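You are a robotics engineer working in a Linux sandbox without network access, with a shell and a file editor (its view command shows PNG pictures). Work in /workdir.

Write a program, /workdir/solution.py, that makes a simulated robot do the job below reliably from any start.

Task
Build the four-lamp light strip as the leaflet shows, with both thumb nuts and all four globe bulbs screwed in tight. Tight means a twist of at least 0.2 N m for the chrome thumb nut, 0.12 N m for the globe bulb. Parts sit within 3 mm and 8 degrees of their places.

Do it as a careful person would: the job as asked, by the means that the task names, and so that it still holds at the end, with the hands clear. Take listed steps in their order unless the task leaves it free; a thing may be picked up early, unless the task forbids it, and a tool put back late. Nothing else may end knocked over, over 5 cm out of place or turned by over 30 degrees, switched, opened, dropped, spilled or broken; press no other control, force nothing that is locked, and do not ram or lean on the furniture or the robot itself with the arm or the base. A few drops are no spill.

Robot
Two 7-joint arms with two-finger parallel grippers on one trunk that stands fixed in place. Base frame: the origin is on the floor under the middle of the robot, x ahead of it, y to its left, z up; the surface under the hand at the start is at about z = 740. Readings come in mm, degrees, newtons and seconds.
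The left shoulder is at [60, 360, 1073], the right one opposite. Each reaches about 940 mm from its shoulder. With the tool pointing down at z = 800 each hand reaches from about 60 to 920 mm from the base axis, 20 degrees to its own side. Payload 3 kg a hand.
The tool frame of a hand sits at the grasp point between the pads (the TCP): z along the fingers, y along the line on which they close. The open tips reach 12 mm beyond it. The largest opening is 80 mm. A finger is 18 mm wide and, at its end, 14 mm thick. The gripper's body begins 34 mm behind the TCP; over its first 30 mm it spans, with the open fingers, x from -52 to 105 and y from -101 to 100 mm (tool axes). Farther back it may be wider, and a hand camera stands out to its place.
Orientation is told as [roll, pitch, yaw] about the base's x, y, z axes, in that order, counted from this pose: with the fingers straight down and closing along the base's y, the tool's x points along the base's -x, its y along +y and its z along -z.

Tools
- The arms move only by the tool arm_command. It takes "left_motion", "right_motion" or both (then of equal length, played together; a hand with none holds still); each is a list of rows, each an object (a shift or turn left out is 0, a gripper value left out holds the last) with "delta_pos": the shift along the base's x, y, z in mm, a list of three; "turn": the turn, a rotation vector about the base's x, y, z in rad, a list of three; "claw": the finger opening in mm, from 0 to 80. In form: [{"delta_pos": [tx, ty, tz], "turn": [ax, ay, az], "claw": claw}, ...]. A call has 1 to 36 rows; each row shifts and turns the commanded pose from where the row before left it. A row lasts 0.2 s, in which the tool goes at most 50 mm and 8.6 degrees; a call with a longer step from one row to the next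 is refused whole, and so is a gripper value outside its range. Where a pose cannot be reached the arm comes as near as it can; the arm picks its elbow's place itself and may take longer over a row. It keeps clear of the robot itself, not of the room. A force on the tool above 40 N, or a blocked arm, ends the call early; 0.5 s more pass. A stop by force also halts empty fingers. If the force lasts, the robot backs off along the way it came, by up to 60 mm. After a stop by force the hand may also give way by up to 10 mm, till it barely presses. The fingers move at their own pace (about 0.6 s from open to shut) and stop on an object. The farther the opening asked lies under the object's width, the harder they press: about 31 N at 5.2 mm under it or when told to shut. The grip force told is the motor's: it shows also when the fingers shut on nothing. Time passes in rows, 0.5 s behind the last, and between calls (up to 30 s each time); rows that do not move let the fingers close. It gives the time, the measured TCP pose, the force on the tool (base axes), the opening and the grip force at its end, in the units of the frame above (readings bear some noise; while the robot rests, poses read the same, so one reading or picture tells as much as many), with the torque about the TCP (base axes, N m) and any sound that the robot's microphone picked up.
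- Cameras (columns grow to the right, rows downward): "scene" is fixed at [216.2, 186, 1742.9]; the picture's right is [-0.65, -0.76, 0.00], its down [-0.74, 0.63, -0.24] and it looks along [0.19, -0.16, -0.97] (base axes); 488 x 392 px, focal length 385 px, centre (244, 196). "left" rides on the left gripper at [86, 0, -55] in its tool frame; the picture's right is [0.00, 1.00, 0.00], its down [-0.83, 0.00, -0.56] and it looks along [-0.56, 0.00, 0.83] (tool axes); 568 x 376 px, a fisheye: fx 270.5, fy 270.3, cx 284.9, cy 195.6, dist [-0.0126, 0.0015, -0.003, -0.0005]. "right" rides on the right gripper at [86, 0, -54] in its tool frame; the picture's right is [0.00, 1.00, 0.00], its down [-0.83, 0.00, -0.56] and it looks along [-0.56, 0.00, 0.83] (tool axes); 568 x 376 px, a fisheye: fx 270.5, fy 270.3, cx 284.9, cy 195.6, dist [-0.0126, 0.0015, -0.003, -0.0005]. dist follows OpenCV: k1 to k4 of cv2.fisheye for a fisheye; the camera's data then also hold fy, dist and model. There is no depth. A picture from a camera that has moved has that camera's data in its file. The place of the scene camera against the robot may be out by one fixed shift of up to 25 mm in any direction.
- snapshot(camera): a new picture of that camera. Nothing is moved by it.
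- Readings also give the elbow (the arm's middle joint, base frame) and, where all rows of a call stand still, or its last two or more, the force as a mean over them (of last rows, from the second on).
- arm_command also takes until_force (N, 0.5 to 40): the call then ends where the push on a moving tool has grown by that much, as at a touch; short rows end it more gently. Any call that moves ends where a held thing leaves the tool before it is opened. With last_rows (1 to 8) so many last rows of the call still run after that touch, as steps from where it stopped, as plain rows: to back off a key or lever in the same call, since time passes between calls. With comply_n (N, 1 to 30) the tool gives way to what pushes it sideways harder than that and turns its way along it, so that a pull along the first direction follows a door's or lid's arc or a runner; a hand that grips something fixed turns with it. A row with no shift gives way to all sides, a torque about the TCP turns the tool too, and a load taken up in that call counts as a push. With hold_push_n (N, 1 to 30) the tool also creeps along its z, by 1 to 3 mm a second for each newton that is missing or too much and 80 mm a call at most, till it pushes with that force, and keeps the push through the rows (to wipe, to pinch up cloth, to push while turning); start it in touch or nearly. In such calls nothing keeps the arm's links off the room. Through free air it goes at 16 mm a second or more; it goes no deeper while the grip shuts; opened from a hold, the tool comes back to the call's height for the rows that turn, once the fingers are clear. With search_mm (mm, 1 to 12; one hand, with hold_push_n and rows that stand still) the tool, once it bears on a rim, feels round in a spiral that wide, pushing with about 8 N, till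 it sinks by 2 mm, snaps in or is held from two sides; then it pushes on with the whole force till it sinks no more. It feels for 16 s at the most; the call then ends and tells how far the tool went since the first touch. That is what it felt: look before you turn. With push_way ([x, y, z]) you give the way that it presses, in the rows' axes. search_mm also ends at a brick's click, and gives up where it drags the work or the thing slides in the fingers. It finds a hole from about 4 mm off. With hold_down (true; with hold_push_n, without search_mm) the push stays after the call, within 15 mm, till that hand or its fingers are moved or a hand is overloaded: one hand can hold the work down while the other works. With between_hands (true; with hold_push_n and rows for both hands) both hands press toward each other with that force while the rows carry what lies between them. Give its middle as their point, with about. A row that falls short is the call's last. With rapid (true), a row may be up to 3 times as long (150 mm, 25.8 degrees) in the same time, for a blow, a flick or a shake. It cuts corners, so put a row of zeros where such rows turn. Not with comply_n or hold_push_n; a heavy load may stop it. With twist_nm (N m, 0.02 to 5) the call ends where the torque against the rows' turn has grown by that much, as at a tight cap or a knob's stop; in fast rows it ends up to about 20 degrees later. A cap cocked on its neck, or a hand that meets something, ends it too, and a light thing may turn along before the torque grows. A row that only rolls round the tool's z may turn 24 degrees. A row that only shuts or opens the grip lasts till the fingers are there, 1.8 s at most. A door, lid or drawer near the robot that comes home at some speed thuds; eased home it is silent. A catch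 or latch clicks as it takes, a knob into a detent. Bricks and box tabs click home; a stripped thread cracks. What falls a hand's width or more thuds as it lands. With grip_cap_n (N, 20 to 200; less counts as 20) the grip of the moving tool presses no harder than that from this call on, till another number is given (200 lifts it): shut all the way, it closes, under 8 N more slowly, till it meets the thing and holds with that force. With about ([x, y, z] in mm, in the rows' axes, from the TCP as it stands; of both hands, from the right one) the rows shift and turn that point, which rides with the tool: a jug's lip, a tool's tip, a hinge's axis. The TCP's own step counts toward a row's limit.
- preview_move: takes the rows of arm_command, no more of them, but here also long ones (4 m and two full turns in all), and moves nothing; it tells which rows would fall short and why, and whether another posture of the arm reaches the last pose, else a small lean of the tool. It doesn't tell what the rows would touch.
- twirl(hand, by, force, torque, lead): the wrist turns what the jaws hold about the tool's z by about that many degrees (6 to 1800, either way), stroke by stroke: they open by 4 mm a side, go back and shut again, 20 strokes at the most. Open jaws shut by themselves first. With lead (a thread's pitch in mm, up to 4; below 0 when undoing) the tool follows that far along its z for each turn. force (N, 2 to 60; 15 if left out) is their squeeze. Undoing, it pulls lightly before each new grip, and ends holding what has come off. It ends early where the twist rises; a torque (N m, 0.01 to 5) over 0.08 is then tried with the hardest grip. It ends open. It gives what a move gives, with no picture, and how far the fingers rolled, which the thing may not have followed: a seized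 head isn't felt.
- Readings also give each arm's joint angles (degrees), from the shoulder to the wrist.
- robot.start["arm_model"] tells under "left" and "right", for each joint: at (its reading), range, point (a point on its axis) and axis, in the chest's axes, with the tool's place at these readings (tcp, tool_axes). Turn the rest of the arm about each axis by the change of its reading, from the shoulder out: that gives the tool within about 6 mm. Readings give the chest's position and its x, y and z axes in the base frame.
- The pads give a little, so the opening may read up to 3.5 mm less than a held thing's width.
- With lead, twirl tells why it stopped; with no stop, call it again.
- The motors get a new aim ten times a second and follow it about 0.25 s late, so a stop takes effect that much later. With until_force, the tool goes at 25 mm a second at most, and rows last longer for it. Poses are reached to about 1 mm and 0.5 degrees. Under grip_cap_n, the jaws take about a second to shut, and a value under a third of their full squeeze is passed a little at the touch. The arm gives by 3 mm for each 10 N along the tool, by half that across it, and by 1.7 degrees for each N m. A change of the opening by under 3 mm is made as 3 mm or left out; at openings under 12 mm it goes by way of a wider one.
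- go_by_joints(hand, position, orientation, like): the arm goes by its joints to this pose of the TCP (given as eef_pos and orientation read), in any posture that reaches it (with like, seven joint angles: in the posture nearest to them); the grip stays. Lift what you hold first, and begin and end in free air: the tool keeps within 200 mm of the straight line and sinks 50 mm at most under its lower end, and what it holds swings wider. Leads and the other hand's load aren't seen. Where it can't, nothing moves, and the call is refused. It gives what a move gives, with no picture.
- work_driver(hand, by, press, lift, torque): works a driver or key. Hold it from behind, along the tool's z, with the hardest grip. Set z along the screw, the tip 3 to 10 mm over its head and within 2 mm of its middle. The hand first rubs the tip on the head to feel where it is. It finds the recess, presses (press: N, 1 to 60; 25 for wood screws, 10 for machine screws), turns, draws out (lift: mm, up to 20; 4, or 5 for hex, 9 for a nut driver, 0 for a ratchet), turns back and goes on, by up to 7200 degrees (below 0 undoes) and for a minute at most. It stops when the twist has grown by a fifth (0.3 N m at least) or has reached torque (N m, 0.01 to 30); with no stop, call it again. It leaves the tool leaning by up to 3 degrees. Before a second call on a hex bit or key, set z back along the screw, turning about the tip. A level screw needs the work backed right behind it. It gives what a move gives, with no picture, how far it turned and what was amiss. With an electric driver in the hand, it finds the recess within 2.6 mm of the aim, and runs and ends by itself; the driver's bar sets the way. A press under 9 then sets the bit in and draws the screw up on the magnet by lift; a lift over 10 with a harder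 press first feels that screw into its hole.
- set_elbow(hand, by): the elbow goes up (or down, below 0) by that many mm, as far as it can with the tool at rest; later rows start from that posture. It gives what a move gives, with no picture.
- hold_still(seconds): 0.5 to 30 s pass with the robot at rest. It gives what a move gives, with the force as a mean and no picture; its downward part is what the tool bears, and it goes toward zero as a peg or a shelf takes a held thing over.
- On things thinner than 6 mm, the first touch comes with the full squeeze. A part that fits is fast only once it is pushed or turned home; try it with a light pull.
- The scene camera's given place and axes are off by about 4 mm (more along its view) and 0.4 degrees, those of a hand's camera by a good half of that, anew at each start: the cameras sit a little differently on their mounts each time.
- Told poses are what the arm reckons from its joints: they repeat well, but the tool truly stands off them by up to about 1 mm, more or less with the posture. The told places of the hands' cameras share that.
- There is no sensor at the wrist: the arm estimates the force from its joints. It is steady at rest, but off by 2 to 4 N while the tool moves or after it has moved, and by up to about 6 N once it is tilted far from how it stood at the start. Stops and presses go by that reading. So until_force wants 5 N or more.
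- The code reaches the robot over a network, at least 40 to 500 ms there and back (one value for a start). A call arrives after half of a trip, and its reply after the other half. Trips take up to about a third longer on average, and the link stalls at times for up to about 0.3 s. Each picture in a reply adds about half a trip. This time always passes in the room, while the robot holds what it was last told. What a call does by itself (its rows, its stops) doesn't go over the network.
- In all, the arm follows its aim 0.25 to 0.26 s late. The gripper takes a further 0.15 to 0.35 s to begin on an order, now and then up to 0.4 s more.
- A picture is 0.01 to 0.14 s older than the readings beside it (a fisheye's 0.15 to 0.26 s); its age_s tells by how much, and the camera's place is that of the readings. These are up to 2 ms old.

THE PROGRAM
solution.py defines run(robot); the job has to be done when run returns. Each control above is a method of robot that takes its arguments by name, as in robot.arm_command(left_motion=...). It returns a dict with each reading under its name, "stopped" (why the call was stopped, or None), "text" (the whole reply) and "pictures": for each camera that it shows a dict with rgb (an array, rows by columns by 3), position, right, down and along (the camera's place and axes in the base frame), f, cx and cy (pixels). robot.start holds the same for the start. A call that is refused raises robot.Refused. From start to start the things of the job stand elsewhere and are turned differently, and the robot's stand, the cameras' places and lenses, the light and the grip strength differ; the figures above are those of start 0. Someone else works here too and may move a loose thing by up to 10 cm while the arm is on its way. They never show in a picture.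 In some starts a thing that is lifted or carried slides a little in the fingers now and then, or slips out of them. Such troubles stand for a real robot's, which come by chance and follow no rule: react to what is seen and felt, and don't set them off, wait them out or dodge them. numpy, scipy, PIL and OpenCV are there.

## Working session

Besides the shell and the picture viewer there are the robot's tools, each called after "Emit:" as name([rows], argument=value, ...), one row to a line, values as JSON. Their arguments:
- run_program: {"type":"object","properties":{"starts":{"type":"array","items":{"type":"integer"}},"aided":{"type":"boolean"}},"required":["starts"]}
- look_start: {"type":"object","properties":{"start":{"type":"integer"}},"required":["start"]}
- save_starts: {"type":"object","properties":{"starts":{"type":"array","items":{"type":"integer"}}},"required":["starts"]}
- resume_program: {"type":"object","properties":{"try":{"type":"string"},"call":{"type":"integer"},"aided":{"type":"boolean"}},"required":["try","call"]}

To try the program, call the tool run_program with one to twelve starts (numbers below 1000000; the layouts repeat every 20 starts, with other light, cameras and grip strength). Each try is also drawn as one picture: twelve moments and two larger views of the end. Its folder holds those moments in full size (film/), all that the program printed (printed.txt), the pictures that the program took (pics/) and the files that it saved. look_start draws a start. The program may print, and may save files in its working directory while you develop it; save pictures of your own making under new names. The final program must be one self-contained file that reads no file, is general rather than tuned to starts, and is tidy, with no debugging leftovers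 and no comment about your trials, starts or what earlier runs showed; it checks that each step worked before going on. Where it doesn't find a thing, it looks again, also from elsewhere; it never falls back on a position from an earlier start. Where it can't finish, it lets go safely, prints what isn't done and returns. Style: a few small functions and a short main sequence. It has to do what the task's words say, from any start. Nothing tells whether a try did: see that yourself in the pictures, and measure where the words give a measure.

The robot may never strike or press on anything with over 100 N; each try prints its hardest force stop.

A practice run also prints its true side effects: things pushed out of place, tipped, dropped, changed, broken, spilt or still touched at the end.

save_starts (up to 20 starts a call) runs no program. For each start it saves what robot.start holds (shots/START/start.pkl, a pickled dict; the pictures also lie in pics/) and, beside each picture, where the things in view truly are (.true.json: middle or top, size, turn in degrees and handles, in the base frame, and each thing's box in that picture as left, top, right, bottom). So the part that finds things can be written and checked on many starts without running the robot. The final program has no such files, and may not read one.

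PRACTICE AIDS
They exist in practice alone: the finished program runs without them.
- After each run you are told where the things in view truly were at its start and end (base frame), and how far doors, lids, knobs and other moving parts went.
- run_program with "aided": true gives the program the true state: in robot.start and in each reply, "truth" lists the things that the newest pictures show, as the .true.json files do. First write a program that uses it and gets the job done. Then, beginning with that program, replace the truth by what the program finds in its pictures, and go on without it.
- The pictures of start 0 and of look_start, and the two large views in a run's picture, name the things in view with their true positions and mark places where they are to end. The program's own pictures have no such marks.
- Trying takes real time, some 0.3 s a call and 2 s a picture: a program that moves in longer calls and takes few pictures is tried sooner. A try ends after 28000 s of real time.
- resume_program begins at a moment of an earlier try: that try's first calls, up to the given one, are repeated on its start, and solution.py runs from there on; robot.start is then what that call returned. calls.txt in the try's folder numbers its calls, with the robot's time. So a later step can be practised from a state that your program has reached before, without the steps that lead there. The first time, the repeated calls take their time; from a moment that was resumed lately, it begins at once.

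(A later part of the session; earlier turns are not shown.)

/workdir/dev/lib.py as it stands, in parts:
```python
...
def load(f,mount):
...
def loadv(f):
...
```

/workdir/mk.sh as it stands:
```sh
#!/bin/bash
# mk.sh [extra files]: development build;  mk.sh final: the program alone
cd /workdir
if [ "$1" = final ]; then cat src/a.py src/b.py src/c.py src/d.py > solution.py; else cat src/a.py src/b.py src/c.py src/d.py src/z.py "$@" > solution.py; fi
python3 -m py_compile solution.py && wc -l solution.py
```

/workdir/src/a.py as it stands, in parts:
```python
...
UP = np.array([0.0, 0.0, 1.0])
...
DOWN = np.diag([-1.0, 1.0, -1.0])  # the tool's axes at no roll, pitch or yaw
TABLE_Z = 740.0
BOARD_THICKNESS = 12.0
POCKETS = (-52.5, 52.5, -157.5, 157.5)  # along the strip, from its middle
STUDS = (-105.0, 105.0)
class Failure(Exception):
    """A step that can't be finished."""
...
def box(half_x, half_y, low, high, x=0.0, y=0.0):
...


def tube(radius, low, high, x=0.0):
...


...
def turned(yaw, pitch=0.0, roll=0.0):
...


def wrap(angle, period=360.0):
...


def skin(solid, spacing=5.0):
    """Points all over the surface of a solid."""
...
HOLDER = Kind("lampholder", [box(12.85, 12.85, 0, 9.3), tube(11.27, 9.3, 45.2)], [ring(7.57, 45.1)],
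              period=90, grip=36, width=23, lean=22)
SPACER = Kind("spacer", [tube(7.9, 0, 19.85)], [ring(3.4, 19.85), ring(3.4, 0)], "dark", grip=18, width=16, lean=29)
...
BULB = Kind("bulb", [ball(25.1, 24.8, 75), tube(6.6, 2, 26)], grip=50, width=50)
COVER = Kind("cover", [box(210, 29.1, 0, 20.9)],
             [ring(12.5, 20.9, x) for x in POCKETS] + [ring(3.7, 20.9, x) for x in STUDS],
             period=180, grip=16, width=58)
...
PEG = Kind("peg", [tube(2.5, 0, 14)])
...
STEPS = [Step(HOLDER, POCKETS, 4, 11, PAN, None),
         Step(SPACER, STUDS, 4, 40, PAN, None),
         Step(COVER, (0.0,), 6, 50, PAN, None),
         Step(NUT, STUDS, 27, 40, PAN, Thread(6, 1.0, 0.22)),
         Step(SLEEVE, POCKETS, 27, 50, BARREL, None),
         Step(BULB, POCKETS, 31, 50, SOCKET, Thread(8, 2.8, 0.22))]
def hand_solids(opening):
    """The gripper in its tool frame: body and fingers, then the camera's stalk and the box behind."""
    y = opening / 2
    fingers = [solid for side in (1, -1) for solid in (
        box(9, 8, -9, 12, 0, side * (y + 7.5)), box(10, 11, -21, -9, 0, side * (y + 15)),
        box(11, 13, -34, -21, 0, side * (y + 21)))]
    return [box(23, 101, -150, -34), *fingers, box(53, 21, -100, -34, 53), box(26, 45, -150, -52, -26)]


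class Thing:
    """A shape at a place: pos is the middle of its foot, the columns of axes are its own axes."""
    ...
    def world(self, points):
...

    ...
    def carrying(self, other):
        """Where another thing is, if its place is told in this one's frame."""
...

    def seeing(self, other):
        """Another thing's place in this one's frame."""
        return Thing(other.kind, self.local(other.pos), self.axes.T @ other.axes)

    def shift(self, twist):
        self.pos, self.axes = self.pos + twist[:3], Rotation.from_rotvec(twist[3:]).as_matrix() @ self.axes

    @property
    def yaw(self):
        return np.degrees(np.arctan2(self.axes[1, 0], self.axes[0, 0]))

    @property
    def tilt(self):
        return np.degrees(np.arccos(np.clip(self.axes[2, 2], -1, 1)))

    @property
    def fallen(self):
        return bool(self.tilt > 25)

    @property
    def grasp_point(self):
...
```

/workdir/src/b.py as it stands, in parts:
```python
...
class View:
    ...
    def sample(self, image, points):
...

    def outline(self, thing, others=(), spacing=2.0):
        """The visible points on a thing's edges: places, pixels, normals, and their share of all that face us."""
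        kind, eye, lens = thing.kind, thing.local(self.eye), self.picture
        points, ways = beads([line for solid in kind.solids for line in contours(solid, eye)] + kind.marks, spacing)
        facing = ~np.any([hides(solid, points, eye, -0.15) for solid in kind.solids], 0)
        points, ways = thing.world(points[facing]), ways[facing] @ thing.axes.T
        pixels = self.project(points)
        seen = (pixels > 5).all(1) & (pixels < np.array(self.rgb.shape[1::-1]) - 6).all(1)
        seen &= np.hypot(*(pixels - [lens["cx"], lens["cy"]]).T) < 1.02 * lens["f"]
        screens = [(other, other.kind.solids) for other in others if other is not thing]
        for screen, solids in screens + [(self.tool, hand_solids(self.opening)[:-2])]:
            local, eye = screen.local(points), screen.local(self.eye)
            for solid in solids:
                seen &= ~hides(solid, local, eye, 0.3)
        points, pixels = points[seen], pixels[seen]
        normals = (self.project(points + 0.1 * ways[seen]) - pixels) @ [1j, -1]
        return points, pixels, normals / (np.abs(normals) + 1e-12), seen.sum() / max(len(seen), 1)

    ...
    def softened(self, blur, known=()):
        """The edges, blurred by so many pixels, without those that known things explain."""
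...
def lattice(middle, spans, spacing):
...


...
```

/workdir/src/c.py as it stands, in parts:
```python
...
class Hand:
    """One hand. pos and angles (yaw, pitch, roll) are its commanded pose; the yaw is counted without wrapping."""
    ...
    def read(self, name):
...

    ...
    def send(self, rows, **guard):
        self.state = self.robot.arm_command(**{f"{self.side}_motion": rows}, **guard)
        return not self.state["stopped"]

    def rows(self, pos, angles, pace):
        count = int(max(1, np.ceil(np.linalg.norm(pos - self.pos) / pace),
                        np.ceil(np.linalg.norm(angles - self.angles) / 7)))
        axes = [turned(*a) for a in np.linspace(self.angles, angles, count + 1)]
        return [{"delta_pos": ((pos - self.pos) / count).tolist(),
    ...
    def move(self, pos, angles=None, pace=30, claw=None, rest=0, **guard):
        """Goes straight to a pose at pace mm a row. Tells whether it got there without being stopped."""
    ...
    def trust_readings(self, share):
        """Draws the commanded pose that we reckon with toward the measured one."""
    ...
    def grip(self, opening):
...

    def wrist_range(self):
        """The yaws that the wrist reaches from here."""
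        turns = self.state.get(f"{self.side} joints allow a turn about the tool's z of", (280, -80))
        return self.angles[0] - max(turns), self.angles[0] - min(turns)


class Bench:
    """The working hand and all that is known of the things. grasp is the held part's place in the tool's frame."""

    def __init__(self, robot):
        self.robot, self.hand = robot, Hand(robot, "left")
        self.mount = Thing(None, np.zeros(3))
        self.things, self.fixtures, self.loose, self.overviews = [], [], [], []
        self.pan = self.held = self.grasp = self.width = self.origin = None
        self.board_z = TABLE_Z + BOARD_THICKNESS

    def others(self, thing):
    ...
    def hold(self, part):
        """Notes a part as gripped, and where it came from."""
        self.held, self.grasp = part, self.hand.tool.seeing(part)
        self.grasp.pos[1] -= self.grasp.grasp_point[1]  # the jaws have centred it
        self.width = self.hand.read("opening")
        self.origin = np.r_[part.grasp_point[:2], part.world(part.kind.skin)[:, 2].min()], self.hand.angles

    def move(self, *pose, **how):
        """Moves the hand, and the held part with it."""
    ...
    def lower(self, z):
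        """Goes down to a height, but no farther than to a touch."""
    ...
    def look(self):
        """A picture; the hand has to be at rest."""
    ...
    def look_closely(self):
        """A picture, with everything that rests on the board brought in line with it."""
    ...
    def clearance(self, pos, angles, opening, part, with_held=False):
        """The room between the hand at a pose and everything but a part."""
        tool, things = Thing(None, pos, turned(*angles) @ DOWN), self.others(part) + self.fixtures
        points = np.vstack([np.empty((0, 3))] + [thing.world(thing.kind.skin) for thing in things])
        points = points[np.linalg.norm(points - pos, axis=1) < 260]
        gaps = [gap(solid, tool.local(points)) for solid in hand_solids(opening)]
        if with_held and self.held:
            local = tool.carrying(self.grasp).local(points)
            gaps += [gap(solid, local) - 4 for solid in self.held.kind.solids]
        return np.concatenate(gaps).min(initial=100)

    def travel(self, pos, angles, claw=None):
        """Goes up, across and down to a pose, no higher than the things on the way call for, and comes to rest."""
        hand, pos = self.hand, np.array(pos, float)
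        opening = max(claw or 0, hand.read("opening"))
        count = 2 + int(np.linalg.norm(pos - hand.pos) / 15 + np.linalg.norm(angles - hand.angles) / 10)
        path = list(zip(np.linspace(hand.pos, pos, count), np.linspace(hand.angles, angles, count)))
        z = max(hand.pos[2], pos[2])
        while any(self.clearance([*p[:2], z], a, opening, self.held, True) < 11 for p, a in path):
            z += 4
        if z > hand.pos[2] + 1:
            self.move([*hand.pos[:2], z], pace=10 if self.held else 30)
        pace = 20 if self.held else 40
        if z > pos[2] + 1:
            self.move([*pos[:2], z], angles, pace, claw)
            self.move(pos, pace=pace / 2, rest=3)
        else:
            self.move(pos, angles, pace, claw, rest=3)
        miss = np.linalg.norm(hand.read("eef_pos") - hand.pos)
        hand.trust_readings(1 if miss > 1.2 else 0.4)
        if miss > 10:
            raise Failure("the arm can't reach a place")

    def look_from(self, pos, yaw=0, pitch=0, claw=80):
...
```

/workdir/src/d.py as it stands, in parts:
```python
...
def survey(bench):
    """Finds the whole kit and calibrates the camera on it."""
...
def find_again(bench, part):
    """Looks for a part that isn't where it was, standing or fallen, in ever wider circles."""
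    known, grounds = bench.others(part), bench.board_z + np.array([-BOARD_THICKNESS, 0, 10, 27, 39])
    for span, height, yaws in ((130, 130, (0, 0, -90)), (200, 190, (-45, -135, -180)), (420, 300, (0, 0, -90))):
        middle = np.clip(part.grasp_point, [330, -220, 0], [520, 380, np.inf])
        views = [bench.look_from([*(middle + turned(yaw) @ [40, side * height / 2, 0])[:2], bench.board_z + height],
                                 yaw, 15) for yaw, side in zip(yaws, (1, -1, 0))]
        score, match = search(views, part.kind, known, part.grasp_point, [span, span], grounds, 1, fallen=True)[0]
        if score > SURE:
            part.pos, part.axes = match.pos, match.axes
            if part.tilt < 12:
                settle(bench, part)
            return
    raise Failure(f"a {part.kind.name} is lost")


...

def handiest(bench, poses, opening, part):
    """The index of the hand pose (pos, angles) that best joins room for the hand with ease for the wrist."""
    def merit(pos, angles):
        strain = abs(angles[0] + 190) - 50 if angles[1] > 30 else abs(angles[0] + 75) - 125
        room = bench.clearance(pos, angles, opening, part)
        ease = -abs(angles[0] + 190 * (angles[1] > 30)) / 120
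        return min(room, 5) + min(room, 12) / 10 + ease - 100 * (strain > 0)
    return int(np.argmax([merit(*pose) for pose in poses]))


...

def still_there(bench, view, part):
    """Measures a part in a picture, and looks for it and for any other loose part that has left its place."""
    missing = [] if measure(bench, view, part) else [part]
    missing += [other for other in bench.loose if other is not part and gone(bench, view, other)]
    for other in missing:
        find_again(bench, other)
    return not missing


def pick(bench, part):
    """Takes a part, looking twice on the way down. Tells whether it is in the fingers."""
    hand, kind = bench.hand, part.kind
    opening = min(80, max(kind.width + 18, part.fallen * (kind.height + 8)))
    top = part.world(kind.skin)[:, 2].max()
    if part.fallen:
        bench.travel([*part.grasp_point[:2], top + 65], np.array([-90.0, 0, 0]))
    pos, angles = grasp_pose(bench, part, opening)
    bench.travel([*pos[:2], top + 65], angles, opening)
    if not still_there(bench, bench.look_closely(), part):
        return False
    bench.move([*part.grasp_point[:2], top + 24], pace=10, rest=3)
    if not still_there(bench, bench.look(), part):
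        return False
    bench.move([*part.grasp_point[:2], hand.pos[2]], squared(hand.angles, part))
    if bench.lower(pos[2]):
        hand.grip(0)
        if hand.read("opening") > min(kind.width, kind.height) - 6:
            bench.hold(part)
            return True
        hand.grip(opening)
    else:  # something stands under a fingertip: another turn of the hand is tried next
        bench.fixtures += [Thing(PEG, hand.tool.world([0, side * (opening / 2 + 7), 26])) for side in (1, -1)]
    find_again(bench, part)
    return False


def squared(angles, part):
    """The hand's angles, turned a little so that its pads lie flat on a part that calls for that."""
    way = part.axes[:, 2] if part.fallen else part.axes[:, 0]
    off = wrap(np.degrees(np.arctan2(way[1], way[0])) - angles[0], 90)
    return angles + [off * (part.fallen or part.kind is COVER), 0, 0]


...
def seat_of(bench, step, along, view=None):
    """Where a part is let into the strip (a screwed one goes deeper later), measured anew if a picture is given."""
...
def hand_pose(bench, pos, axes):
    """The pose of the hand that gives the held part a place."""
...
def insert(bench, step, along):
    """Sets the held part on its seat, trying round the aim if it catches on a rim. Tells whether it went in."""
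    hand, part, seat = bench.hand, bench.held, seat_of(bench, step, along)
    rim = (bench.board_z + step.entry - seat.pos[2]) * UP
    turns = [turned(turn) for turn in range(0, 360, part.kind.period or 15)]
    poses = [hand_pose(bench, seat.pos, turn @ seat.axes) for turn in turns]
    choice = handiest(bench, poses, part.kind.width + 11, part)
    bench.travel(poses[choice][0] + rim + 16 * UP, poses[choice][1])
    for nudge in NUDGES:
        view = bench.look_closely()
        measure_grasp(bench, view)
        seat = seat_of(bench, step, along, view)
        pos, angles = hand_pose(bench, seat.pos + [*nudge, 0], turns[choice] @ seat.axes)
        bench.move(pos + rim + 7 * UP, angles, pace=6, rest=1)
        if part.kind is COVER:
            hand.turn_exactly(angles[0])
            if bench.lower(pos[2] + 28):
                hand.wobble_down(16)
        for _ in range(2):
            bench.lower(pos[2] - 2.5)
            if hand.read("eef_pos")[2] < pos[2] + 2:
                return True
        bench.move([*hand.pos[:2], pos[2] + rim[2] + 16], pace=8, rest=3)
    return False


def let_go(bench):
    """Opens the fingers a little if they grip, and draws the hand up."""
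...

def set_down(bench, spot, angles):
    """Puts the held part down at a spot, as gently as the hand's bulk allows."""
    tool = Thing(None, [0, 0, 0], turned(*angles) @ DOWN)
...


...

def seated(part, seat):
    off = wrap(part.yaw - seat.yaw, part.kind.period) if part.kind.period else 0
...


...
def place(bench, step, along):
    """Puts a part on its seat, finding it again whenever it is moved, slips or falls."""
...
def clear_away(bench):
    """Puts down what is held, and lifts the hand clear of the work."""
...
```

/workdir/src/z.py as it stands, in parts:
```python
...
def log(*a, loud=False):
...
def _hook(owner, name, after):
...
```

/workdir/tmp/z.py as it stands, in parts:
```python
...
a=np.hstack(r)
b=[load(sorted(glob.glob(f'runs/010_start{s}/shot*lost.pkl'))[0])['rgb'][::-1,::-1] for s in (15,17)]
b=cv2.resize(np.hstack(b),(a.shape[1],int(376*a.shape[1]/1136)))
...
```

View /workdir/m.png

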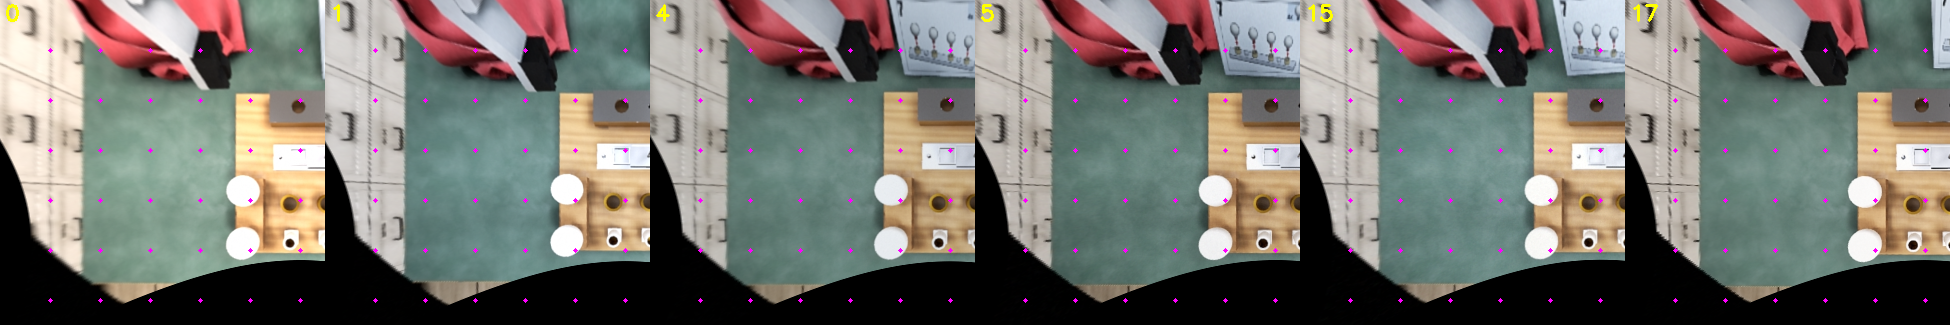

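```bash
cd /workdir; python3 - <<'E'
def sub(f, old, new):
    s=open(f).read(); assert s.count(old)==1,(f,old,s.count(old)); open(f,'w').write(s.replace(old,new))
def between(f, a, b, new):
    s=open(f).read(); i=s.index(a); j=s.index(b,i); open(f,'w').write(s[:i]+new+s[j:])
sub('src/a.py','''body and fingers, then the camera's stalk and the box behind."""''','''body and fingers, then the camera's stalk, the box behind and the wrist."""''')
sub('src/a.py','''    return [box(23, 101, -150, -34), *fingers, box(53, 21, -100, -34, 53), box(26, 45, -150, -52, -26)]''',
'''    return [box(23, 101, -150, -34), *fingers,
            box(53, 21, -100, -34, 53), box(26, 45, -150, -52, -26), tube(55, -260, -150)]''')
sub('src/b.py','hand_solids(self.opening)[:-2]','hand_solids(self.opening)[:-3]')
sub('src/c.py','''        return not self.state["stopped"]

    def rows(self, pos, angles, pace):
        count = int(max(1, np.ceil(np.linalg.norm(pos - self.pos) / pace),
                        np.ceil(np.linalg.norm(angles - self.angles) / 7)))
''','''        return not self.state["stopped"] and "out of reach" not in self.state["text"]

    def rows(self, pos, angles, pace, turn=7):
        count = int(max(1, np.ceil(np.linalg.norm(pos - self.pos) / pace),
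                        np.ceil(np.linalg.norm(angles - self.angles) / turn)))
''')
between('src/c.py','    def wrist_range','\n\nclass Bench','''    def reaches(self, pos, angles):
        """Whether the arm gets from here to a pose, with some turn of the wrist to spare."""
        rows = self.rows(pos, angles + [8 * np.sign(angles[0] + 100), 0, 0], 100, 30)
        return "every row is in reach" in self.robot.preview_move(**{f"{self.side}_motion": rows})["text"]
''')
sub('src/c.py','''        self.grasp.pos[1] -= self.grasp.grasp_point[1]  # the jaws have centred it
''','''        self.grasp.pos[1] -= self.grasp.middle[1]  # the jaws have centred it
''')
sub('src/c.py','self.origin = np.r_[part.grasp_point[:2], part.world(part.kind.skin)[:, 2].min()], self.hand.angles','self.origin = np.r_[part.middle[:2], part.world(part.kind.skin)[:, 2].min()], self.hand.angles')
sub('src/c.py','''points[np.linalg.norm(points - pos, axis=1) < 260]''','''points[np.linalg.norm(points - pos, axis=1) < 280]''')
sub('src/c.py','''        miss = np.linalg.norm(hand.read("eef_pos") - hand.pos)
        hand.trust_readings(1 if miss > 1.2 else 0.4)
        if miss > 10:
            raise Failure("the arm can't reach a place")
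''','''        hand.trust_readings(1 if np.linalg.norm(hand.read("eef_pos") - hand.pos) > 1.2 else 0.4)
''')
sub('src/a.py','''    @property
    def grasp_point(self):''','''    @property
    def middle(self):
        return self.world(self.kind.height / 2 * UP)

    @property
    def grasp_point(self):''')
sub('src/d.py','[520, 380, np.inf]','[520, 500, np.inf]')
between('src/d.py','def handiest','def still_there','''def handiest(bench, poses, part):
    """The index of the hand pose (pos, angles, opening) in reach with the best room for the hand and the wrist."""
    def merit(i):
        room, (yaw, pitch, _) = bench.clearance(*poses[i], part), poses[i][1]
        if part.fallen and not bench.held:
            return min(room, 2) - i / 100
        return min(room, 5) + min(room, 12) / 10 - abs(yaw + 150 * (pitch > 30)) / 120
    for i in sorted(range(len(poses)), key=merit, reverse=True):
        if bench.hand.reaches(poses[i][0] + 10 * UP, poses[i][1]):
            return i
    raise Failure(f"a {part.kind.name} is out of reach")


def grasp_poses(part):
    """The ways to take a part from above. A fallen one is best taken with its top toward the camera."""
    kind = part.kind
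    if not part.fallen:
        yaws = [wrap(part.yaw + 70, 180) - 70] if kind is COVER else range(-180, 46, 15)
        return [(part.grasp_point, np.array([yaw, 0.0, 0.0]), min(80, kind.width + 18)) for yaw in yaws]
    toward = np.degrees(np.arctan2(-part.axes[1, 2], -part.axes[0, 2]))
    ways = [(turn, part.grasp_point, kind.width + 14) for turn in (0, 180)]
    ways += [(turn, part.middle, kind.height + 12) for turn in (90, -90) if kind is not BULB]
    return [(point + max(0, 13.5 - kind.width / 2) * UP, np.array([wrap(toward + turn + 100) - 100, 0, 0]), opening)
            for turn, point, opening in ways]


''')
between('src/d.py','def pick(','def squared','''def pick(bench, part):
    """Takes a part, looking twice on the way down. Tells whether it is in the fingers."""
    hand, kind, poses = bench.hand, part.kind, grasp_poses(part)
    pos, angles, opening = poses[handiest(bench, poses, part)]
    top, offset = part.world(kind.skin)[:, 2].max(), pos - part.middle
    bench.travel([*pos[:2], top + 65], angles, opening)
    if not still_there(bench, bench.look_closely(), part):
        return False
    bench.travel([*(part.middle + offset)[:2], top + 24], angles)
    if not still_there(bench, bench.look(), part):
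        return False
    bench.move([*(part.middle + offset)[:2], hand.pos[2]], squared(hand.angles, part))
    if bench.lower(pos[2]):
        hand.grip(0)
        if hand.read("opening") > min(kind.width, kind.height) - 6:
            bench.hold(part)
            return True
        hand.grip(opening)
    else:  # something stands under a fingertip: another turn of the hand is tried next
        bench.fixtures += [Thing(PEG, hand.tool.world([0, side * (opening / 2 + 7), 26])) for side in (1, -1)]
    find_again(bench, part)
    return False


''')
sub('src/d.py','''    bench.travel([*(part.middle + offset)[:2], top + 24], angles)
''','''    bench.move([*(part.middle + offset)[:2], top + 24], pace=10, rest=3)
''')
sub('src/d.py','''    poses = [hand_pose(bench, seat.pos, turn @ seat.axes) for turn in turns]
    choice = handiest(bench, poses, part.kind.width + 11, part)
''','''    poses = [(*hand_pose(bench, seat.pos, turn @ seat.axes), part.kind.width + 11) for turn in turns]
    choice = handiest(bench, poses, part)
''')
between('src/d.py','def set_down','def seated','''def pose_to_set_down(bench, spot, angles):
    """Where the hand puts the held part down on a spot, as gently as its bulk allows."""
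    tool = Thing(None, [0, 0, 0], turned(*angles) @ DOWN)
    part = tool.carrying(bench.grasp)
    hand_low = min(tool.world(skin(solid, 200))[:, 2].min() for solid in hand_solids(0))
    return spot - np.r_[part.middle[:2], min(part.world(part.kind.skin)[:, 2].min() + 1, hand_low - 2)]


def set_down(bench, spot, angles):
    pos = pose_to_set_down(bench, spot, angles)
    bench.travel(pos + 30 * UP, angles)
    bench.lower(pos[2])
    let_go(bench)


def free_spot(bench, angles):
    """A bare place on the table, beside the kit, where the hand can put the held part down at these angles."""
    view = bench.overviews[1]
    clutter = np.abs(view.softened(1.5))
    spots = lattice([450, 420, bench.board_z - BOARD_THICKNESS], [120, 160, 0], 20)
    for spot in sorted(spots, key=lambda s: view.sample(clutter, lattice(s - [0, 40, 0], [115, 115, 0], 5)).mean()):
        pos = pose_to_set_down(bench, spot, angles)
        if bench.clearance(pos, angles, 40, bench.held) > 20 and bench.hand.reaches(pos, angles):
            return spot
    raise Failure(f"there is no room to stand a {bench.held.kind.name} up")


def stand_up(bench):
    """Tips the held, fallen part upright on a free spot, or first lays it there to take it the right way round."""
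    part, (ahead, aside, down) = bench.held, bench.grasp.axes[:, 2]
    if ahead > 0.8:
        angles = np.array([-100, 90 - part.kind.lean + np.degrees(np.arcsin(down)), 0])
    else:
        angles = np.array([-90 + np.degrees(np.arctan2(aside, ahead)) / 2, 0, 0])
    set_down(bench, free_spot(bench, angles), angles)
    find_again(bench, part)


''')
E
cat > dev/e_drop.py <<'E'
_insert = insert; _dropped = set(); _rng = np.random.default_rng(SEED) if 'SEED' in globals() else None
def insert(bench, step, along):
    global _rng
    h = bench.hand
    if _rng is None: _rng = np.random.default_rng(int(bench.robot.start['left_eef_pos'][0] * 10))
    key = (step.kind.name, along)
    if key not in _dropped and step.kind in DROP and along in DROP[step.kind]:
        _dropped.add(key)
        seat = seat_of(bench, step, along).pos
        share = _rng.choice([0, 0, 0.4]); tilt = 0 if step.kind is COVER else _rng.choice(TILTS)
        pos = h.pos + 62 * UP; bench.move(pos, pace=10)
        pos = pos + share * np.r_[(seat - pos)[:2], 0]
        bench.move(pos, h.angles + [0, tilt, 0], pace=20)
        h.grip(min(80, h.read('opening') + 25)); bench.held = None
        bench.move(h.pos + 10 * UP, h.angles * [1, 0, 0])
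        log('DROPPED', key, 'share', share, 'tilt', tilt)
        raise Slipped
    return _insert(bench, step, along)
_hook(None, 'stand_up', lambda r, dt, b: log('  stood'))
_hook(None, 'free_spot', lambda r, dt, b, a: log('  spot', r, a))
_hook(None, 'handiest', lambda r, dt, b, P, p: log('  handiest', r, P[r], '%.1f' % b.clearance(*P[r], p)))
def run(robot):
    bench = Bench(robot)
    Hand(robot, "right").move([400, -420, TABLE_Z + 310])
    survey(bench)
    for step in STEPS:
        if step.kind not in DROP: continue
        for along in step.places:
            try: place(bench, step, along)
            except Failure as e:
                log('FAILED', e, loud=True); clear_away(bench); return
            if step.thread: let_go(bench)
    clear_away(bench)
E
cat > dev/c_drop.py <<'E'
DROP = {HOLDER: POCKETS, SPACER: STUDS}; TILTS = [0, 25, 40]
E
./mk.sh dev/c_drop.py dev/e_drop.py
```

```text
1063 solution.py
```

Emit:
run_program(starts=[2,3], aided=true)

```text
start 2: the program ran to its end; ended at 847 s after 333 calls; force stops 0; side effects: none; picture: runs/024_start2/film.png
truly, at the start (base frame, mm): porcelain lampholder middle [333.0, 220.0, 775.0], turned -90.0 degrees; brass lamp sleeve middle [397.0, 222.0, 764.0], turned -90.0 degrees; porcelain lampholder middle [333.0, 155.0, 775.0], turned -90.0 degrees; brass lamp sleeve middle [397.0, 155.0, 764.0], turned -90.0 degrees; porcelain lampholder middle [333.0, -55.0, 775.0], turned -90.0 degrees; brass lamp sleeve middle [397.0, -55.0, 764.0], turned -90.0 degrees; porcelain lampholder middle [333.0, -120.0, 775.0], turned -90.0 degrees; brass lamp sleeve middle [397.0, -122.0, 764.0], turned -90.0 degrees; black spacer middle [333.0, 85.0, 762.0], turned -90.0 degrees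; black spacer middle [333.0, 15.0, 762.0], turned -90.0 degrees; chrome lamp cover middle [573.0, 50.0, 762.0], turned -90.0 degrees; chrome thumb nut middle [397.0, 85.0, 761.0], turned -90.0 degrees; chrome thumb nut middle [397.0, 15.0, 761.0], turned -90.0 degrees; globe bulb middle [335.0, 295.0, 789.0], turned -90.0 degrees; globe bulb middle [419.0, 295.0, 789.0], turned -90.0 degrees; globe bulb middle [335.0, -195.0, 789.0], turned -90.0 degrees
truly, at the end (base frame, mm): porcelain lampholder middle [485.0, 207.0, 779.0], turned -89.0 degrees; brass lamp sleeve middle [397.0, 222.0, 764.0], turned -90.0 degrees; porcelain lampholder middle [486.0, 102.0, 779.0], turned -90.0 degrees; brass lamp sleeve middle [397.0, 155.0, 764.0], turned -90.0 degrees; porcelain lampholder middle [486.0, -3.0, 779.0], turned -90.0 degrees; brass lamp sleeve middle [397.0, -55.0, 764.0], turned -90.0 degrees; porcelain lampholder middle [485.0, -108.0, 779.0], turned -180.0 degrees; brass lamp sleeve middle [397.0, -122.0, 764.0], turned -90.0 degrees; black spacer middle [333.0, 85.0, 762.0], turned -90.0 degrees; black spacer middle [291.0, -15.0, 747.0], turned -175.0 degrees; chrome lamp cover middle [573.0, 50.0, 762.0], turned -90.0 degrees; chrome thumb nut middle [397.0, 85.0, 761.0], turned -90.0 degrees; chrome thumb nut middle [397.0, 15.0, 761.0], turned -90.0 degrees; globe bulb middle [419.0, 295.0, 789.0], turned -90.0 degrees; globe bulb middle [335.0, -195.0, 789.0], turned -90.0 degrees; globe bulb middle [419.0, -195.0, 789.0], turned -90.0 degrees
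102 FOUND AGAIN lampholder [332.83 -55.7  750.75] yaw 0.03 tilt 0.0 TRUE [332.0, -56.0, 775.0] foot 752.0 yaw -90.0 tilt 0
187 FOUND AGAIN lampholder [312.52 170.47 750.75] yaw -8.07 tilt 0.0 TRUE [312.0, 171.0, 775.0] foot 752.0 yaw -98.0 tilt 0
274 FOUND AGAIN lampholder [ 313.71 -102.23  750.75] yaw 89.35 tilt 0.0 TRUE [313.0, -102.0, 775.0] foot 752.0 yaw -90.0 tilt 0
362 FOUND AGAIN lampholder [314.18 201.99 750.75] yaw 89.90 tilt 0.0 TRUE [314.0, 202.0, 775.0] foot 752.0 yaw -90.0 tilt 0
451 FOUND AGAIN spacer [291.37  -4.89 746.4 ] yaw -60.66 tilt 89.1 TRUE [291.0, -15.0, 747.0] foot 737.0 yaw -175.0 tilt 90
485 FOUND AGAIN spacer [292.38 -24.9  746.53] yaw -40.37 tilt 90.3 TRUE [291.0, -15.0, 747.0] foot 737.0 yaw -175.0 tilt 90
522 FOUND AGAIN spacer [291.85  -5.09 746.13] yaw -61.66 tilt 89.5 TRUE [291.0, -15.0, 747.0] foot 737.0 yaw -175.0 tilt 90
557 FOUND AGAIN spacer [292.41 -24.94 746.51] yaw -90.86 tilt 91.1 TRUE [291.0, -15.0, 747.0] foot 737.0 yaw -175.0 tilt 90
590 FOUND AGAIN spacer [291.74  -5.07 746.64] yaw -55.48 tilt 89.4 TRUE [291.0, -15.0, 747.0] foot 737.0 yaw -175.0 tilt 90
624 FOUND AGAIN spacer [291.2   -5.24 746.34] yaw -71.27 tilt 89.5 TRUE [291.0, -15.0, 747.0] foot 737.0 yaw -175.0 tilt 90
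659 FOUND AGAIN spacer [292.29 -24.86 746.06] yaw -51.60 tilt 90.1 TRUE [291.0, -15.0, 747.0] foot 737.0 yaw -175.0 tilt 90
690 FOUND AGAIN spacer [291.75  -5.11 746.35] yaw -5.09 tilt 90.0 TRUE [291.0, -15.0, 747.0] foot 737.0 yaw -175.0 tilt 90
724 FOUND AGAIN spacer [291.4   -5.03 746.02] yaw -62.08 tilt 89.2 TRUE [291.0, -15.0, 747.0] foot 737.0 yaw -175.0 tilt 90
760 FOUND AGAIN spacer [291.55  -5.18 746.41] yaw -79.36 tilt 89.6 TRUE [291.0, -15.0, 747.0] foot 737.0 yaw -175.0 tilt 90
795 FOUND AGAIN spacer [291.6   -5.26 745.91] yaw -50.97 tilt 89.7 TRUE [291.0, -15.0, 747.0] foot 737.0 yaw -175.0 tilt 90
830 FOUND AGAIN spacer [291.55  -4.94 746.54] yaw -74.51 tilt 89.5 TRUE [291.0, -15.0, 747.0] foot 737.0 yaw -175.0 tilt 90
830 FAILED a spacer doesn't go into its place

start 3: the program ran to its end; ended at 259 s after 102 calls; force stops 0; side effects: none; picture: runs/024_start3/film.png
truly, at the start (base frame, mm): porcelain lampholder middle [333.0, 220.0, 775.0], turned -90.0 degrees; brass lamp sleeve middle [397.0, 222.0, 764.0], turned -90.0 degrees; porcelain lampholder middle [333.0, 155.0, 775.0], turned -90.0 degrees; brass lamp sleeve middle [397.0, 155.0, 764.0], turned -90.0 degrees; porcelain lampholder middle [333.0, -55.0, 775.0], turned -90.0 degrees; brass lamp sleeve middle [397.0, -55.0, 764.0], turned -90.0 degrees; porcelain lampholder middle [333.0, -120.0, 775.0], turned -90.0 degrees; brass lamp sleeve middle [397.0, -122.0, 764.0], turned -90.0 degrees; black spacer middle [333.0, 85.0, 762.0], turned -90.0 degrees; black spacer middle [333.0, 15.0, 762.0], turned -90.0 degrees; chrome lamp cover middle [573.0, 50.0, 762.0], turned -90.0 degrees; chrome thumb nut middle [397.0, 85.0, 761.0], turned -90.0 degrees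; chrome thumb nut middle [397.0, 15.0, 761.0], turned -90.0 degrees; globe bulb middle [335.0, 295.0, 789.0], turned -90.0 degrees; globe bulb middle [419.0, 295.0, 789.0], turned -90.0 degrees; globe bulb middle [335.0, -195.0, 789.0], turned -90.0 degrees
truly, at the end (base frame, mm): porcelain lampholder middle [333.0, 220.0, 775.0], turned -90.0 degrees; brass lamp sleeve middle [397.0, 222.0, 764.0], turned -90.0 degrees; porcelain lampholder middle [367.0, 102.0, 765.0], turned 137.0 degrees; brass lamp sleeve middle [397.0, 155.0, 764.0], turned -90.0 degrees; porcelain lampholder middle [486.0, -3.0, 779.0], turned -91.0 degrees; brass lamp sleeve middle [397.0, -55.0, 764.0], turned -90.0 degrees; porcelain lampholder middle [333.0, -120.0, 775.0], turned -90.0 degrees; brass lamp sleeve middle [397.0, -122.0, 764.0], turned -90.0 degrees; black spacer middle [333.0, 84.0, 762.0], turned -101.0 degrees; black spacer middle [333.0, 15.0, 762.0], turned -90.0 degrees; chrome lamp cover middle [573.0, 50.0, 762.0], turned -90.0 degrees; chrome thumb nut middle [398.0, 83.0, 761.0], turned -89.0 degrees; chrome thumb nut middle [397.0, 15.0, 761.0], turned -90.0 degrees; globe bulb middle [335.0, 295.0, 789.0], turned -90.0 degrees; globe bulb middle [419.0, 294.0, 789.0], turned -90.0 degrees; globe bulb middle [335.0, -195.0, 789.0], turned -90.0 degrees
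100 FOUND AGAIN lampholder [310.36 -38.79 751.34] yaw -5.91 tilt 0.0 TRUE [311.0, -39.0, 775.0] foot 752.0 yaw -96.0 tilt 0
183 FOUND AGAIN lampholder [345.13 105.26 768.74] yaw -157.94 tilt 96.9 TRUE [366.0, 96.0, 767.0] foot 745.0 yaw 75.0 tilt 101
238   reply [551.7 566.2 862.4] 21.8 the left forearm leant on something, up to 39 N | hardest press of base, trunk or arm so far: 37 N | stopped in row 3 (left hand): the arm was blocked (forearm on something outside); the commanded pose is now the measured one
238 FAILED the arm was stopped on its way
```

```bash
cd /workdir; awk '$1>165' runs/024_start3/log.txt | cut -c1-230; awk '$1>425 && $1<490' runs/024_start2/log.txt | cut -c1-230; grep -h "^2[0-9][0-9].[0-9]\|" /dev/null; tail -14 runs/024_start3/calls.txt; ls runs/024_start3/film
```

```text
 165.6   lower 787.3 True [332.4 154.6 786.5] F [-0.8 -0.1  0.8] 
 166.8   hold 23.1 [ 0.18 -0.12 35.26]
 173.6 DROPPED ('lampholder', 52.5) share 0.4 tilt 40
 176.7 look 19 [432.7 198.3 881.3] [-0.2 15.2  0. ] cmd [433.04 198.46 881.32] [ 0.   15.08 -0.08]
 178.9 look 20 [433.3  68.3 881.9] [ 0.  15.2  0.1] cmd [433.28  68.46 881.56] [ 0.04 15.08  0.  ]
 183.1 look 21 [393.5  93.  881.4] [ -0.1  15.2 -90.1] cmd [393.36  93.34 881.36] [-90.04  15.08  -0.04]
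 183.1   search 27s [('0.49', 'lampholder [345.13 105.26 768.74] yaw -157.94 tilt 96.9')]
 183.1 FOUND AGAIN lampholder [345.13 105.26 768.74] yaw -157.94 tilt 96.9 TRUE [366.0, 96.0, 767.0] foot 745.0 yaw 75.0 tilt 101
 183.1   handiest 0 (array([377.71,  90.57, 766.41]), array([-204.26,    0.  ,    0.  ]), 37) 4.9
 215.5 look 22 [377.3  89.6 847.6] [  0.2   0.  155.6] cmd [377.55  90.18 847.83] [-204.32    0.      0.08]
 215.5   follow back pan [484.85  49.56 751.34] yaw 89.93 tilt 0.0
 215.5   measure True lampholder [347.02 106.07 768.74] yaw -160.59 tilt 96.9 [0.36 0.86] TRUE [366.0, 96.0, 767.0] foot 745.0 yaw 75.0 tilt 101
 218.5 look 23 [379.5  90.6 806.5] [  0.2   0.  155.6] cmd [379.16  90.45 806.98] [-204.32    0.      0.08]
 218.5   measure True lampholder [345.29 106.16 768.74] yaw -159.17 tilt 96.9 [0.44 0.86] TRUE [366.0, 96.0, 767.0] foot 745.0 yaw 75.0 tilt 101
 223.0   lower 766.4 True [378.   90.7 765.9] F [-0.8 -1.3  0.7] 
 224.2   hold 21.8 [-36.14  -0.03  -2.74]
 224.2   spot [550.   560.   739.34] [-100.     74.89    0.  ]
 238.5   reply [551.7 566.2 862.4] 21.8 the left forearm leant on something, up to 39 N | hardest press of base, trunk or arm so far: 37 N | stopped in row 3 (left hand): the arm was blocked (forearm on something outside); the com
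 238.5 FAILED the arm was stopped on its way
 240.4   reply [551.7 565.6 873.1] 21.8 the left forearm leant on something, up to 14 N | hardest press of base, trunk or arm so far: 37 N
 246.2   reply [377.6  89.7 873.9] 21.8 hardest press of base, trunk or arm so far: 37 N
 249.0   reply [377.6  89.7 794.6] 21.8 hardest press of base, trunk or arm so far: 37 N
 251.7   lower 766.2 False [378.1  89.7 770.7] F [-0.5 -0.5 -0.5] hardest press of base, trunk or arm so far: 37 N | stopped in row 10 (left hand): the force on the tool change
 252.7   reply [377.9  89.5 770.7] 32.7 hardest press of base, trunk or arm so far: 37 N
 254.9   reply [378.   89.6 825.5] 32.7 hardest press of base, trunk or arm so far: 37 N
 257.1   reply [377.8  90.2 880.5] 32.7 hardest press of base, trunk or arm so far: 37 N
 258.7   reply [ 377.1   90.1 1011.2] 32.7 hardest press of base, trunk or arm so far: 37 N
 426.0 look 44 [334.2  15.4 835.3] [-0.2 -0.1  0. ] cmd [334.03  15.18 835.48] [ 0.   -0.04 -0.08]
 426.0   follow back pan [485.33  49.4  750.75] yaw 89.99 tilt 0.0
 426.0   measure True spacer [333.34  14.65 750.75] yaw -0.45 tilt 0.0 [0.81 1.  ] TRUE [333.0, 15.0, 762.0] foot 752.0 yaw -90.0 tilt 0
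 429.1 look 45 [332.7  15.  793.7] [-0.1 -0.1  0. ] cmd [333.34  14.65 794.6 ] [ 0.   -0.04 -0.08]
 429.1   measure True spacer [333.81  14.75 750.75] yaw -0.45 tilt 0.0 [0.68 1.  ] TRUE [333.0, 15.0, 762.0] foot 752.0 yaw -90.0 tilt 0
 432.8   lower 768.8 True [333.6  14.4 768.3] F [ 1.9  0.2 -0.7] 
 434.1   hold 15.4 [-0.18  0.02 17.65]
 441.3 DROPPED ('spacer', -105.0) share 0.0 tilt 40
 444.3 look 46 [375.2  79.1 880.5] [-0.3 15.   0.1] cmd [375.01  79.45 880.65] [ 0.04 15.   -0.12]
 446.8 look 47 [374.2 -49.8 880.5] [ 0.1 15.  -0.1] cmd [374.61 -50.11 880.65] [-0.04 15.    0.04]
 451.0 look 48 [334.5 -25.2 880.6] [ -0.1  15.2 -90. ] cmd [334.73 -25.27 880.69] [-90.    15.08  -0.04]
 451.0   search 11s [('0.53', 'spacer [291.37  -4.89 746.4 ] yaw -60.66 tilt 89.1')]
 451.0 FOUND AGAIN spacer [291.37  -4.89 746.4 ] yaw -60.66 tilt 89.1 TRUE [291.0, -15.0, 747.0] foot 737.0 yaw -175.0 tilt 90
 451.0   handiest 1 (array([292.22, -22.87, 752.19]), array([-87.29,   0.  ,   0.  ]), 30) 12.1
 466.2 look 49 [292.2 -22.8 819.6] [  0.3  -0.2 -87.5] cmd [292.21 -22.84 819.61] [-87.37  -0.08   0.12]
 466.2   follow back pan [486.04  48.78 750.75] yaw 89.97 tilt 0.0
 466.2   measure True spacer [290.37  -5.32 746.4 ] yaw -57.40 tilt 89.1 [0.43 1.  ] TRUE [291.0, -15.0, 747.0] foot 737.0 yaw -175.0 tilt 90
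 469.4 look 50 [291.3 -23.1 778.2] [  0.3  -0.1 -87.5] cmd [291.79 -23.25 778.62] [-87.37  -0.08   0.12]
 469.4   measure True spacer [290.36  -4.83 746.4 ] yaw -57.88 tilt 89.1 [0.37 1.  ] TRUE [291.0, -15.0, 747.0] foot 737.0 yaw -175.0 tilt 90
 472.7   lower 752.2 False [292.2 -22.  764.6] F [0.8 0.3 1.4] stopped in row 7 (left hand): the force on the tool changed by as much as was asked; the commanded pose now li
 478.3 look 51 [369.6  42.6 880.3] [ 0.1 15.2  0.1] cmd [369.84  42.39 880.57] [ 0.04 15.08  0.04]
 480.8 look 52 [369.4 -87.5 880.2] [ 0.  15.2  0.1] cmd [369.76 -87.65 880.53] [ 0.04 15.08  0.  ]
 485.0 look 53 [329.4 -63.1 881.2] [ -0.2  15.1 -90.3] cmd [329.76 -62.89 880.93] [-90.12  15.04  -0.08]
 485.0   search 14s [('0.45', 'spacer [292.38 -24.9  746.53] yaw -40.37 tilt 90.3')]
 485.0 FOUND AGAIN spacer [292.38 -24.9  746.53] yaw -40.37 tilt 90.3 TRUE [291.0, -15.0, 747.0] foot 737.0 yaw -175.0 tilt 90
 485.0   handiest 0 (array([291.69,  -6.91, 751.92]), array([-87.8,   0. ,   0. ]), 30) 2.4
89 223.0 s arm_command
90 224.2 s arm_command
91 224.7 s preview_move
92 231.4 s arm_command
93 237.3 s arm_command
94 238.5 s arm_command
95 240.4 s arm_command
96 246.2 s arm_command
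97 249.0 s arm_command
98 251.7 s arm_command
99 252.7 s arm_command
100 254.9 s arm_command
101 257.1 s arm_command
102 258.7 s arm_command
00_0s.png
01_14s.png
02_51s.png
03_68s.png
04_80s.png
05_91s.png
06_128s.png
07_143s.png
08_159s.png
09_210s.png
10_237s.png
11_259s.png
```

View /workdir/runs/024_start3/film.png

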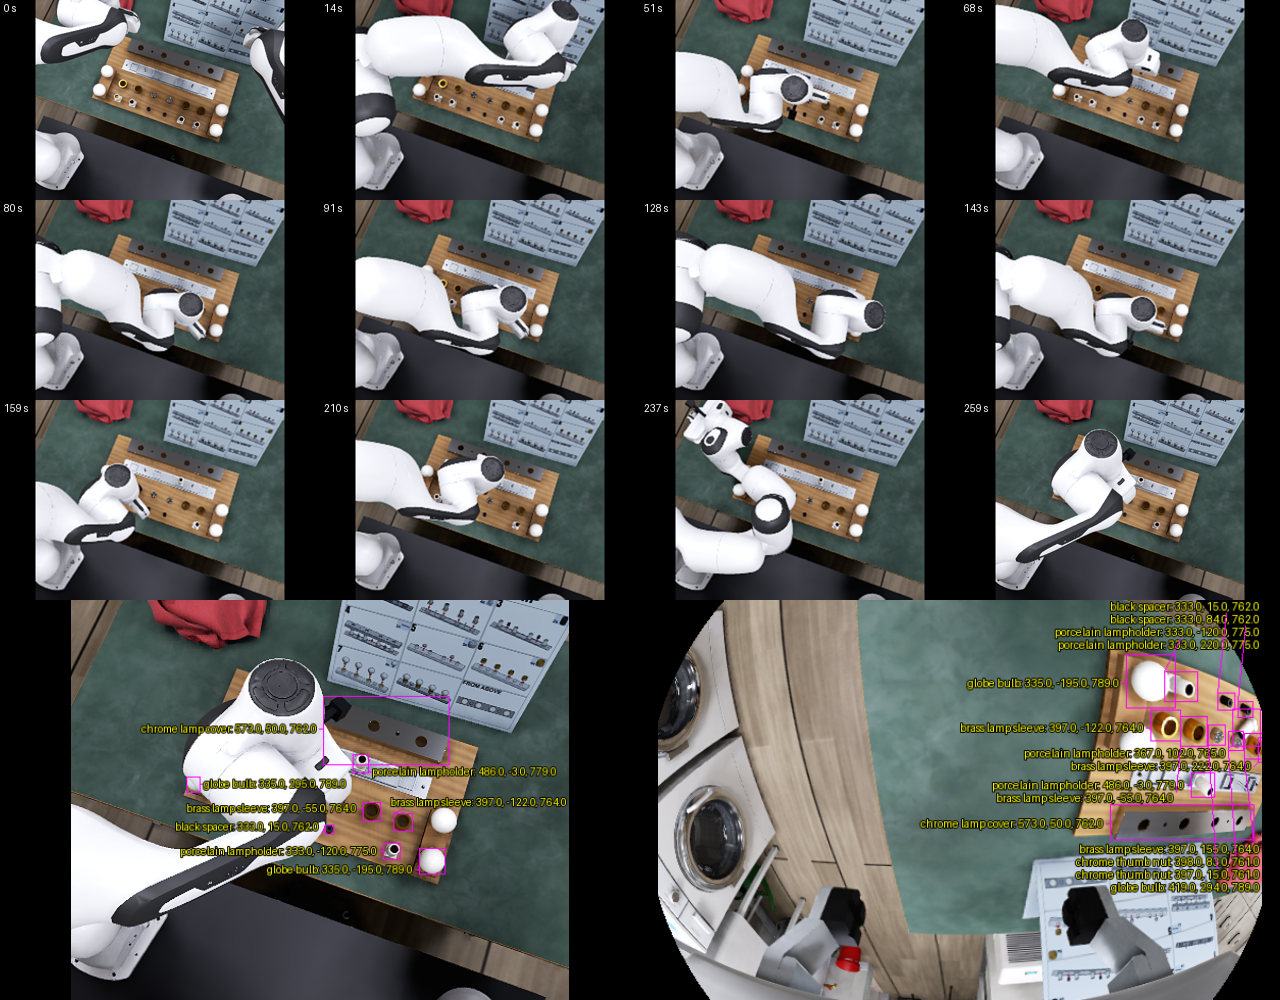

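```bash
cd /workdir; grep -h -o '"name": "lamp parts board"[^}]*' -r shots | head -2; python3 - <<'E'
import pickle,glob
for f in sorted(glob.glob('runs/022_start0/v0*.pkl'))[::7]:
    for o in pickle.load(open(f,'rb'))['truth']:
        if 'board' in o['name']: print(o)
E
cat > dev/ed.py <<'E'
def sub(f, old, new):
    s=open(f).read(); assert s.count(old)==1,(f,old,s.count(old)); open(f,'w').write(s.replace(old,new))
def between(f, a, b, new):
    s=open(f).read(); i=s.index(a); j=s.index(b,i); open(f,'w').write(s[:i]+new+s[j:])
E
cat > dev/t15.py <<'E'
exec(open('/workdir/dev/lib.py').read())
v,T,held,truth=loadv('runs/022_start0/v008.pkl'); mount=v.mount
views=[load(f'runs/022_start0/v00{k}.pkl',mount) for k in range(8)]
pan=T[0]; print(pan.pos,pan.yaw)
import itertools
for name,(ax,sg,rng) in dict(front=(0,-1,np.arange(290,312,.5)),back=(0,1,np.arange(600,625,.5)),left=(1,1,np.arange(320,345,.5)),right=(1,-1,np.arange(-245,-220,.5))).items():
    sc=[]
    for c in rng:
        t=np.linspace(-100,200,60) if ax==0 else np.linspace(480,590,30)
        P=np.c_[np.full_like(t,c),t,np.full_like(t,pan.pos[2])] if ax==0 else np.c_[t,np.full_like(t,c),np.full_like(t,pan.pos[2])]
        sc.append(np.mean([np.abs(w.sample(w.edges,P)).mean() for w in views[:3]]))
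    print(name,rng[np.argmax(sc)],max(sc))
E
python3 dev/t15.py
```

```text
[485.01  49.5  751.05] 89.97473375137886
front 300.5 0.9184863
back 616.0 0.40767905
left 329.0 0.90803987
right -230.0 0.9274469
```

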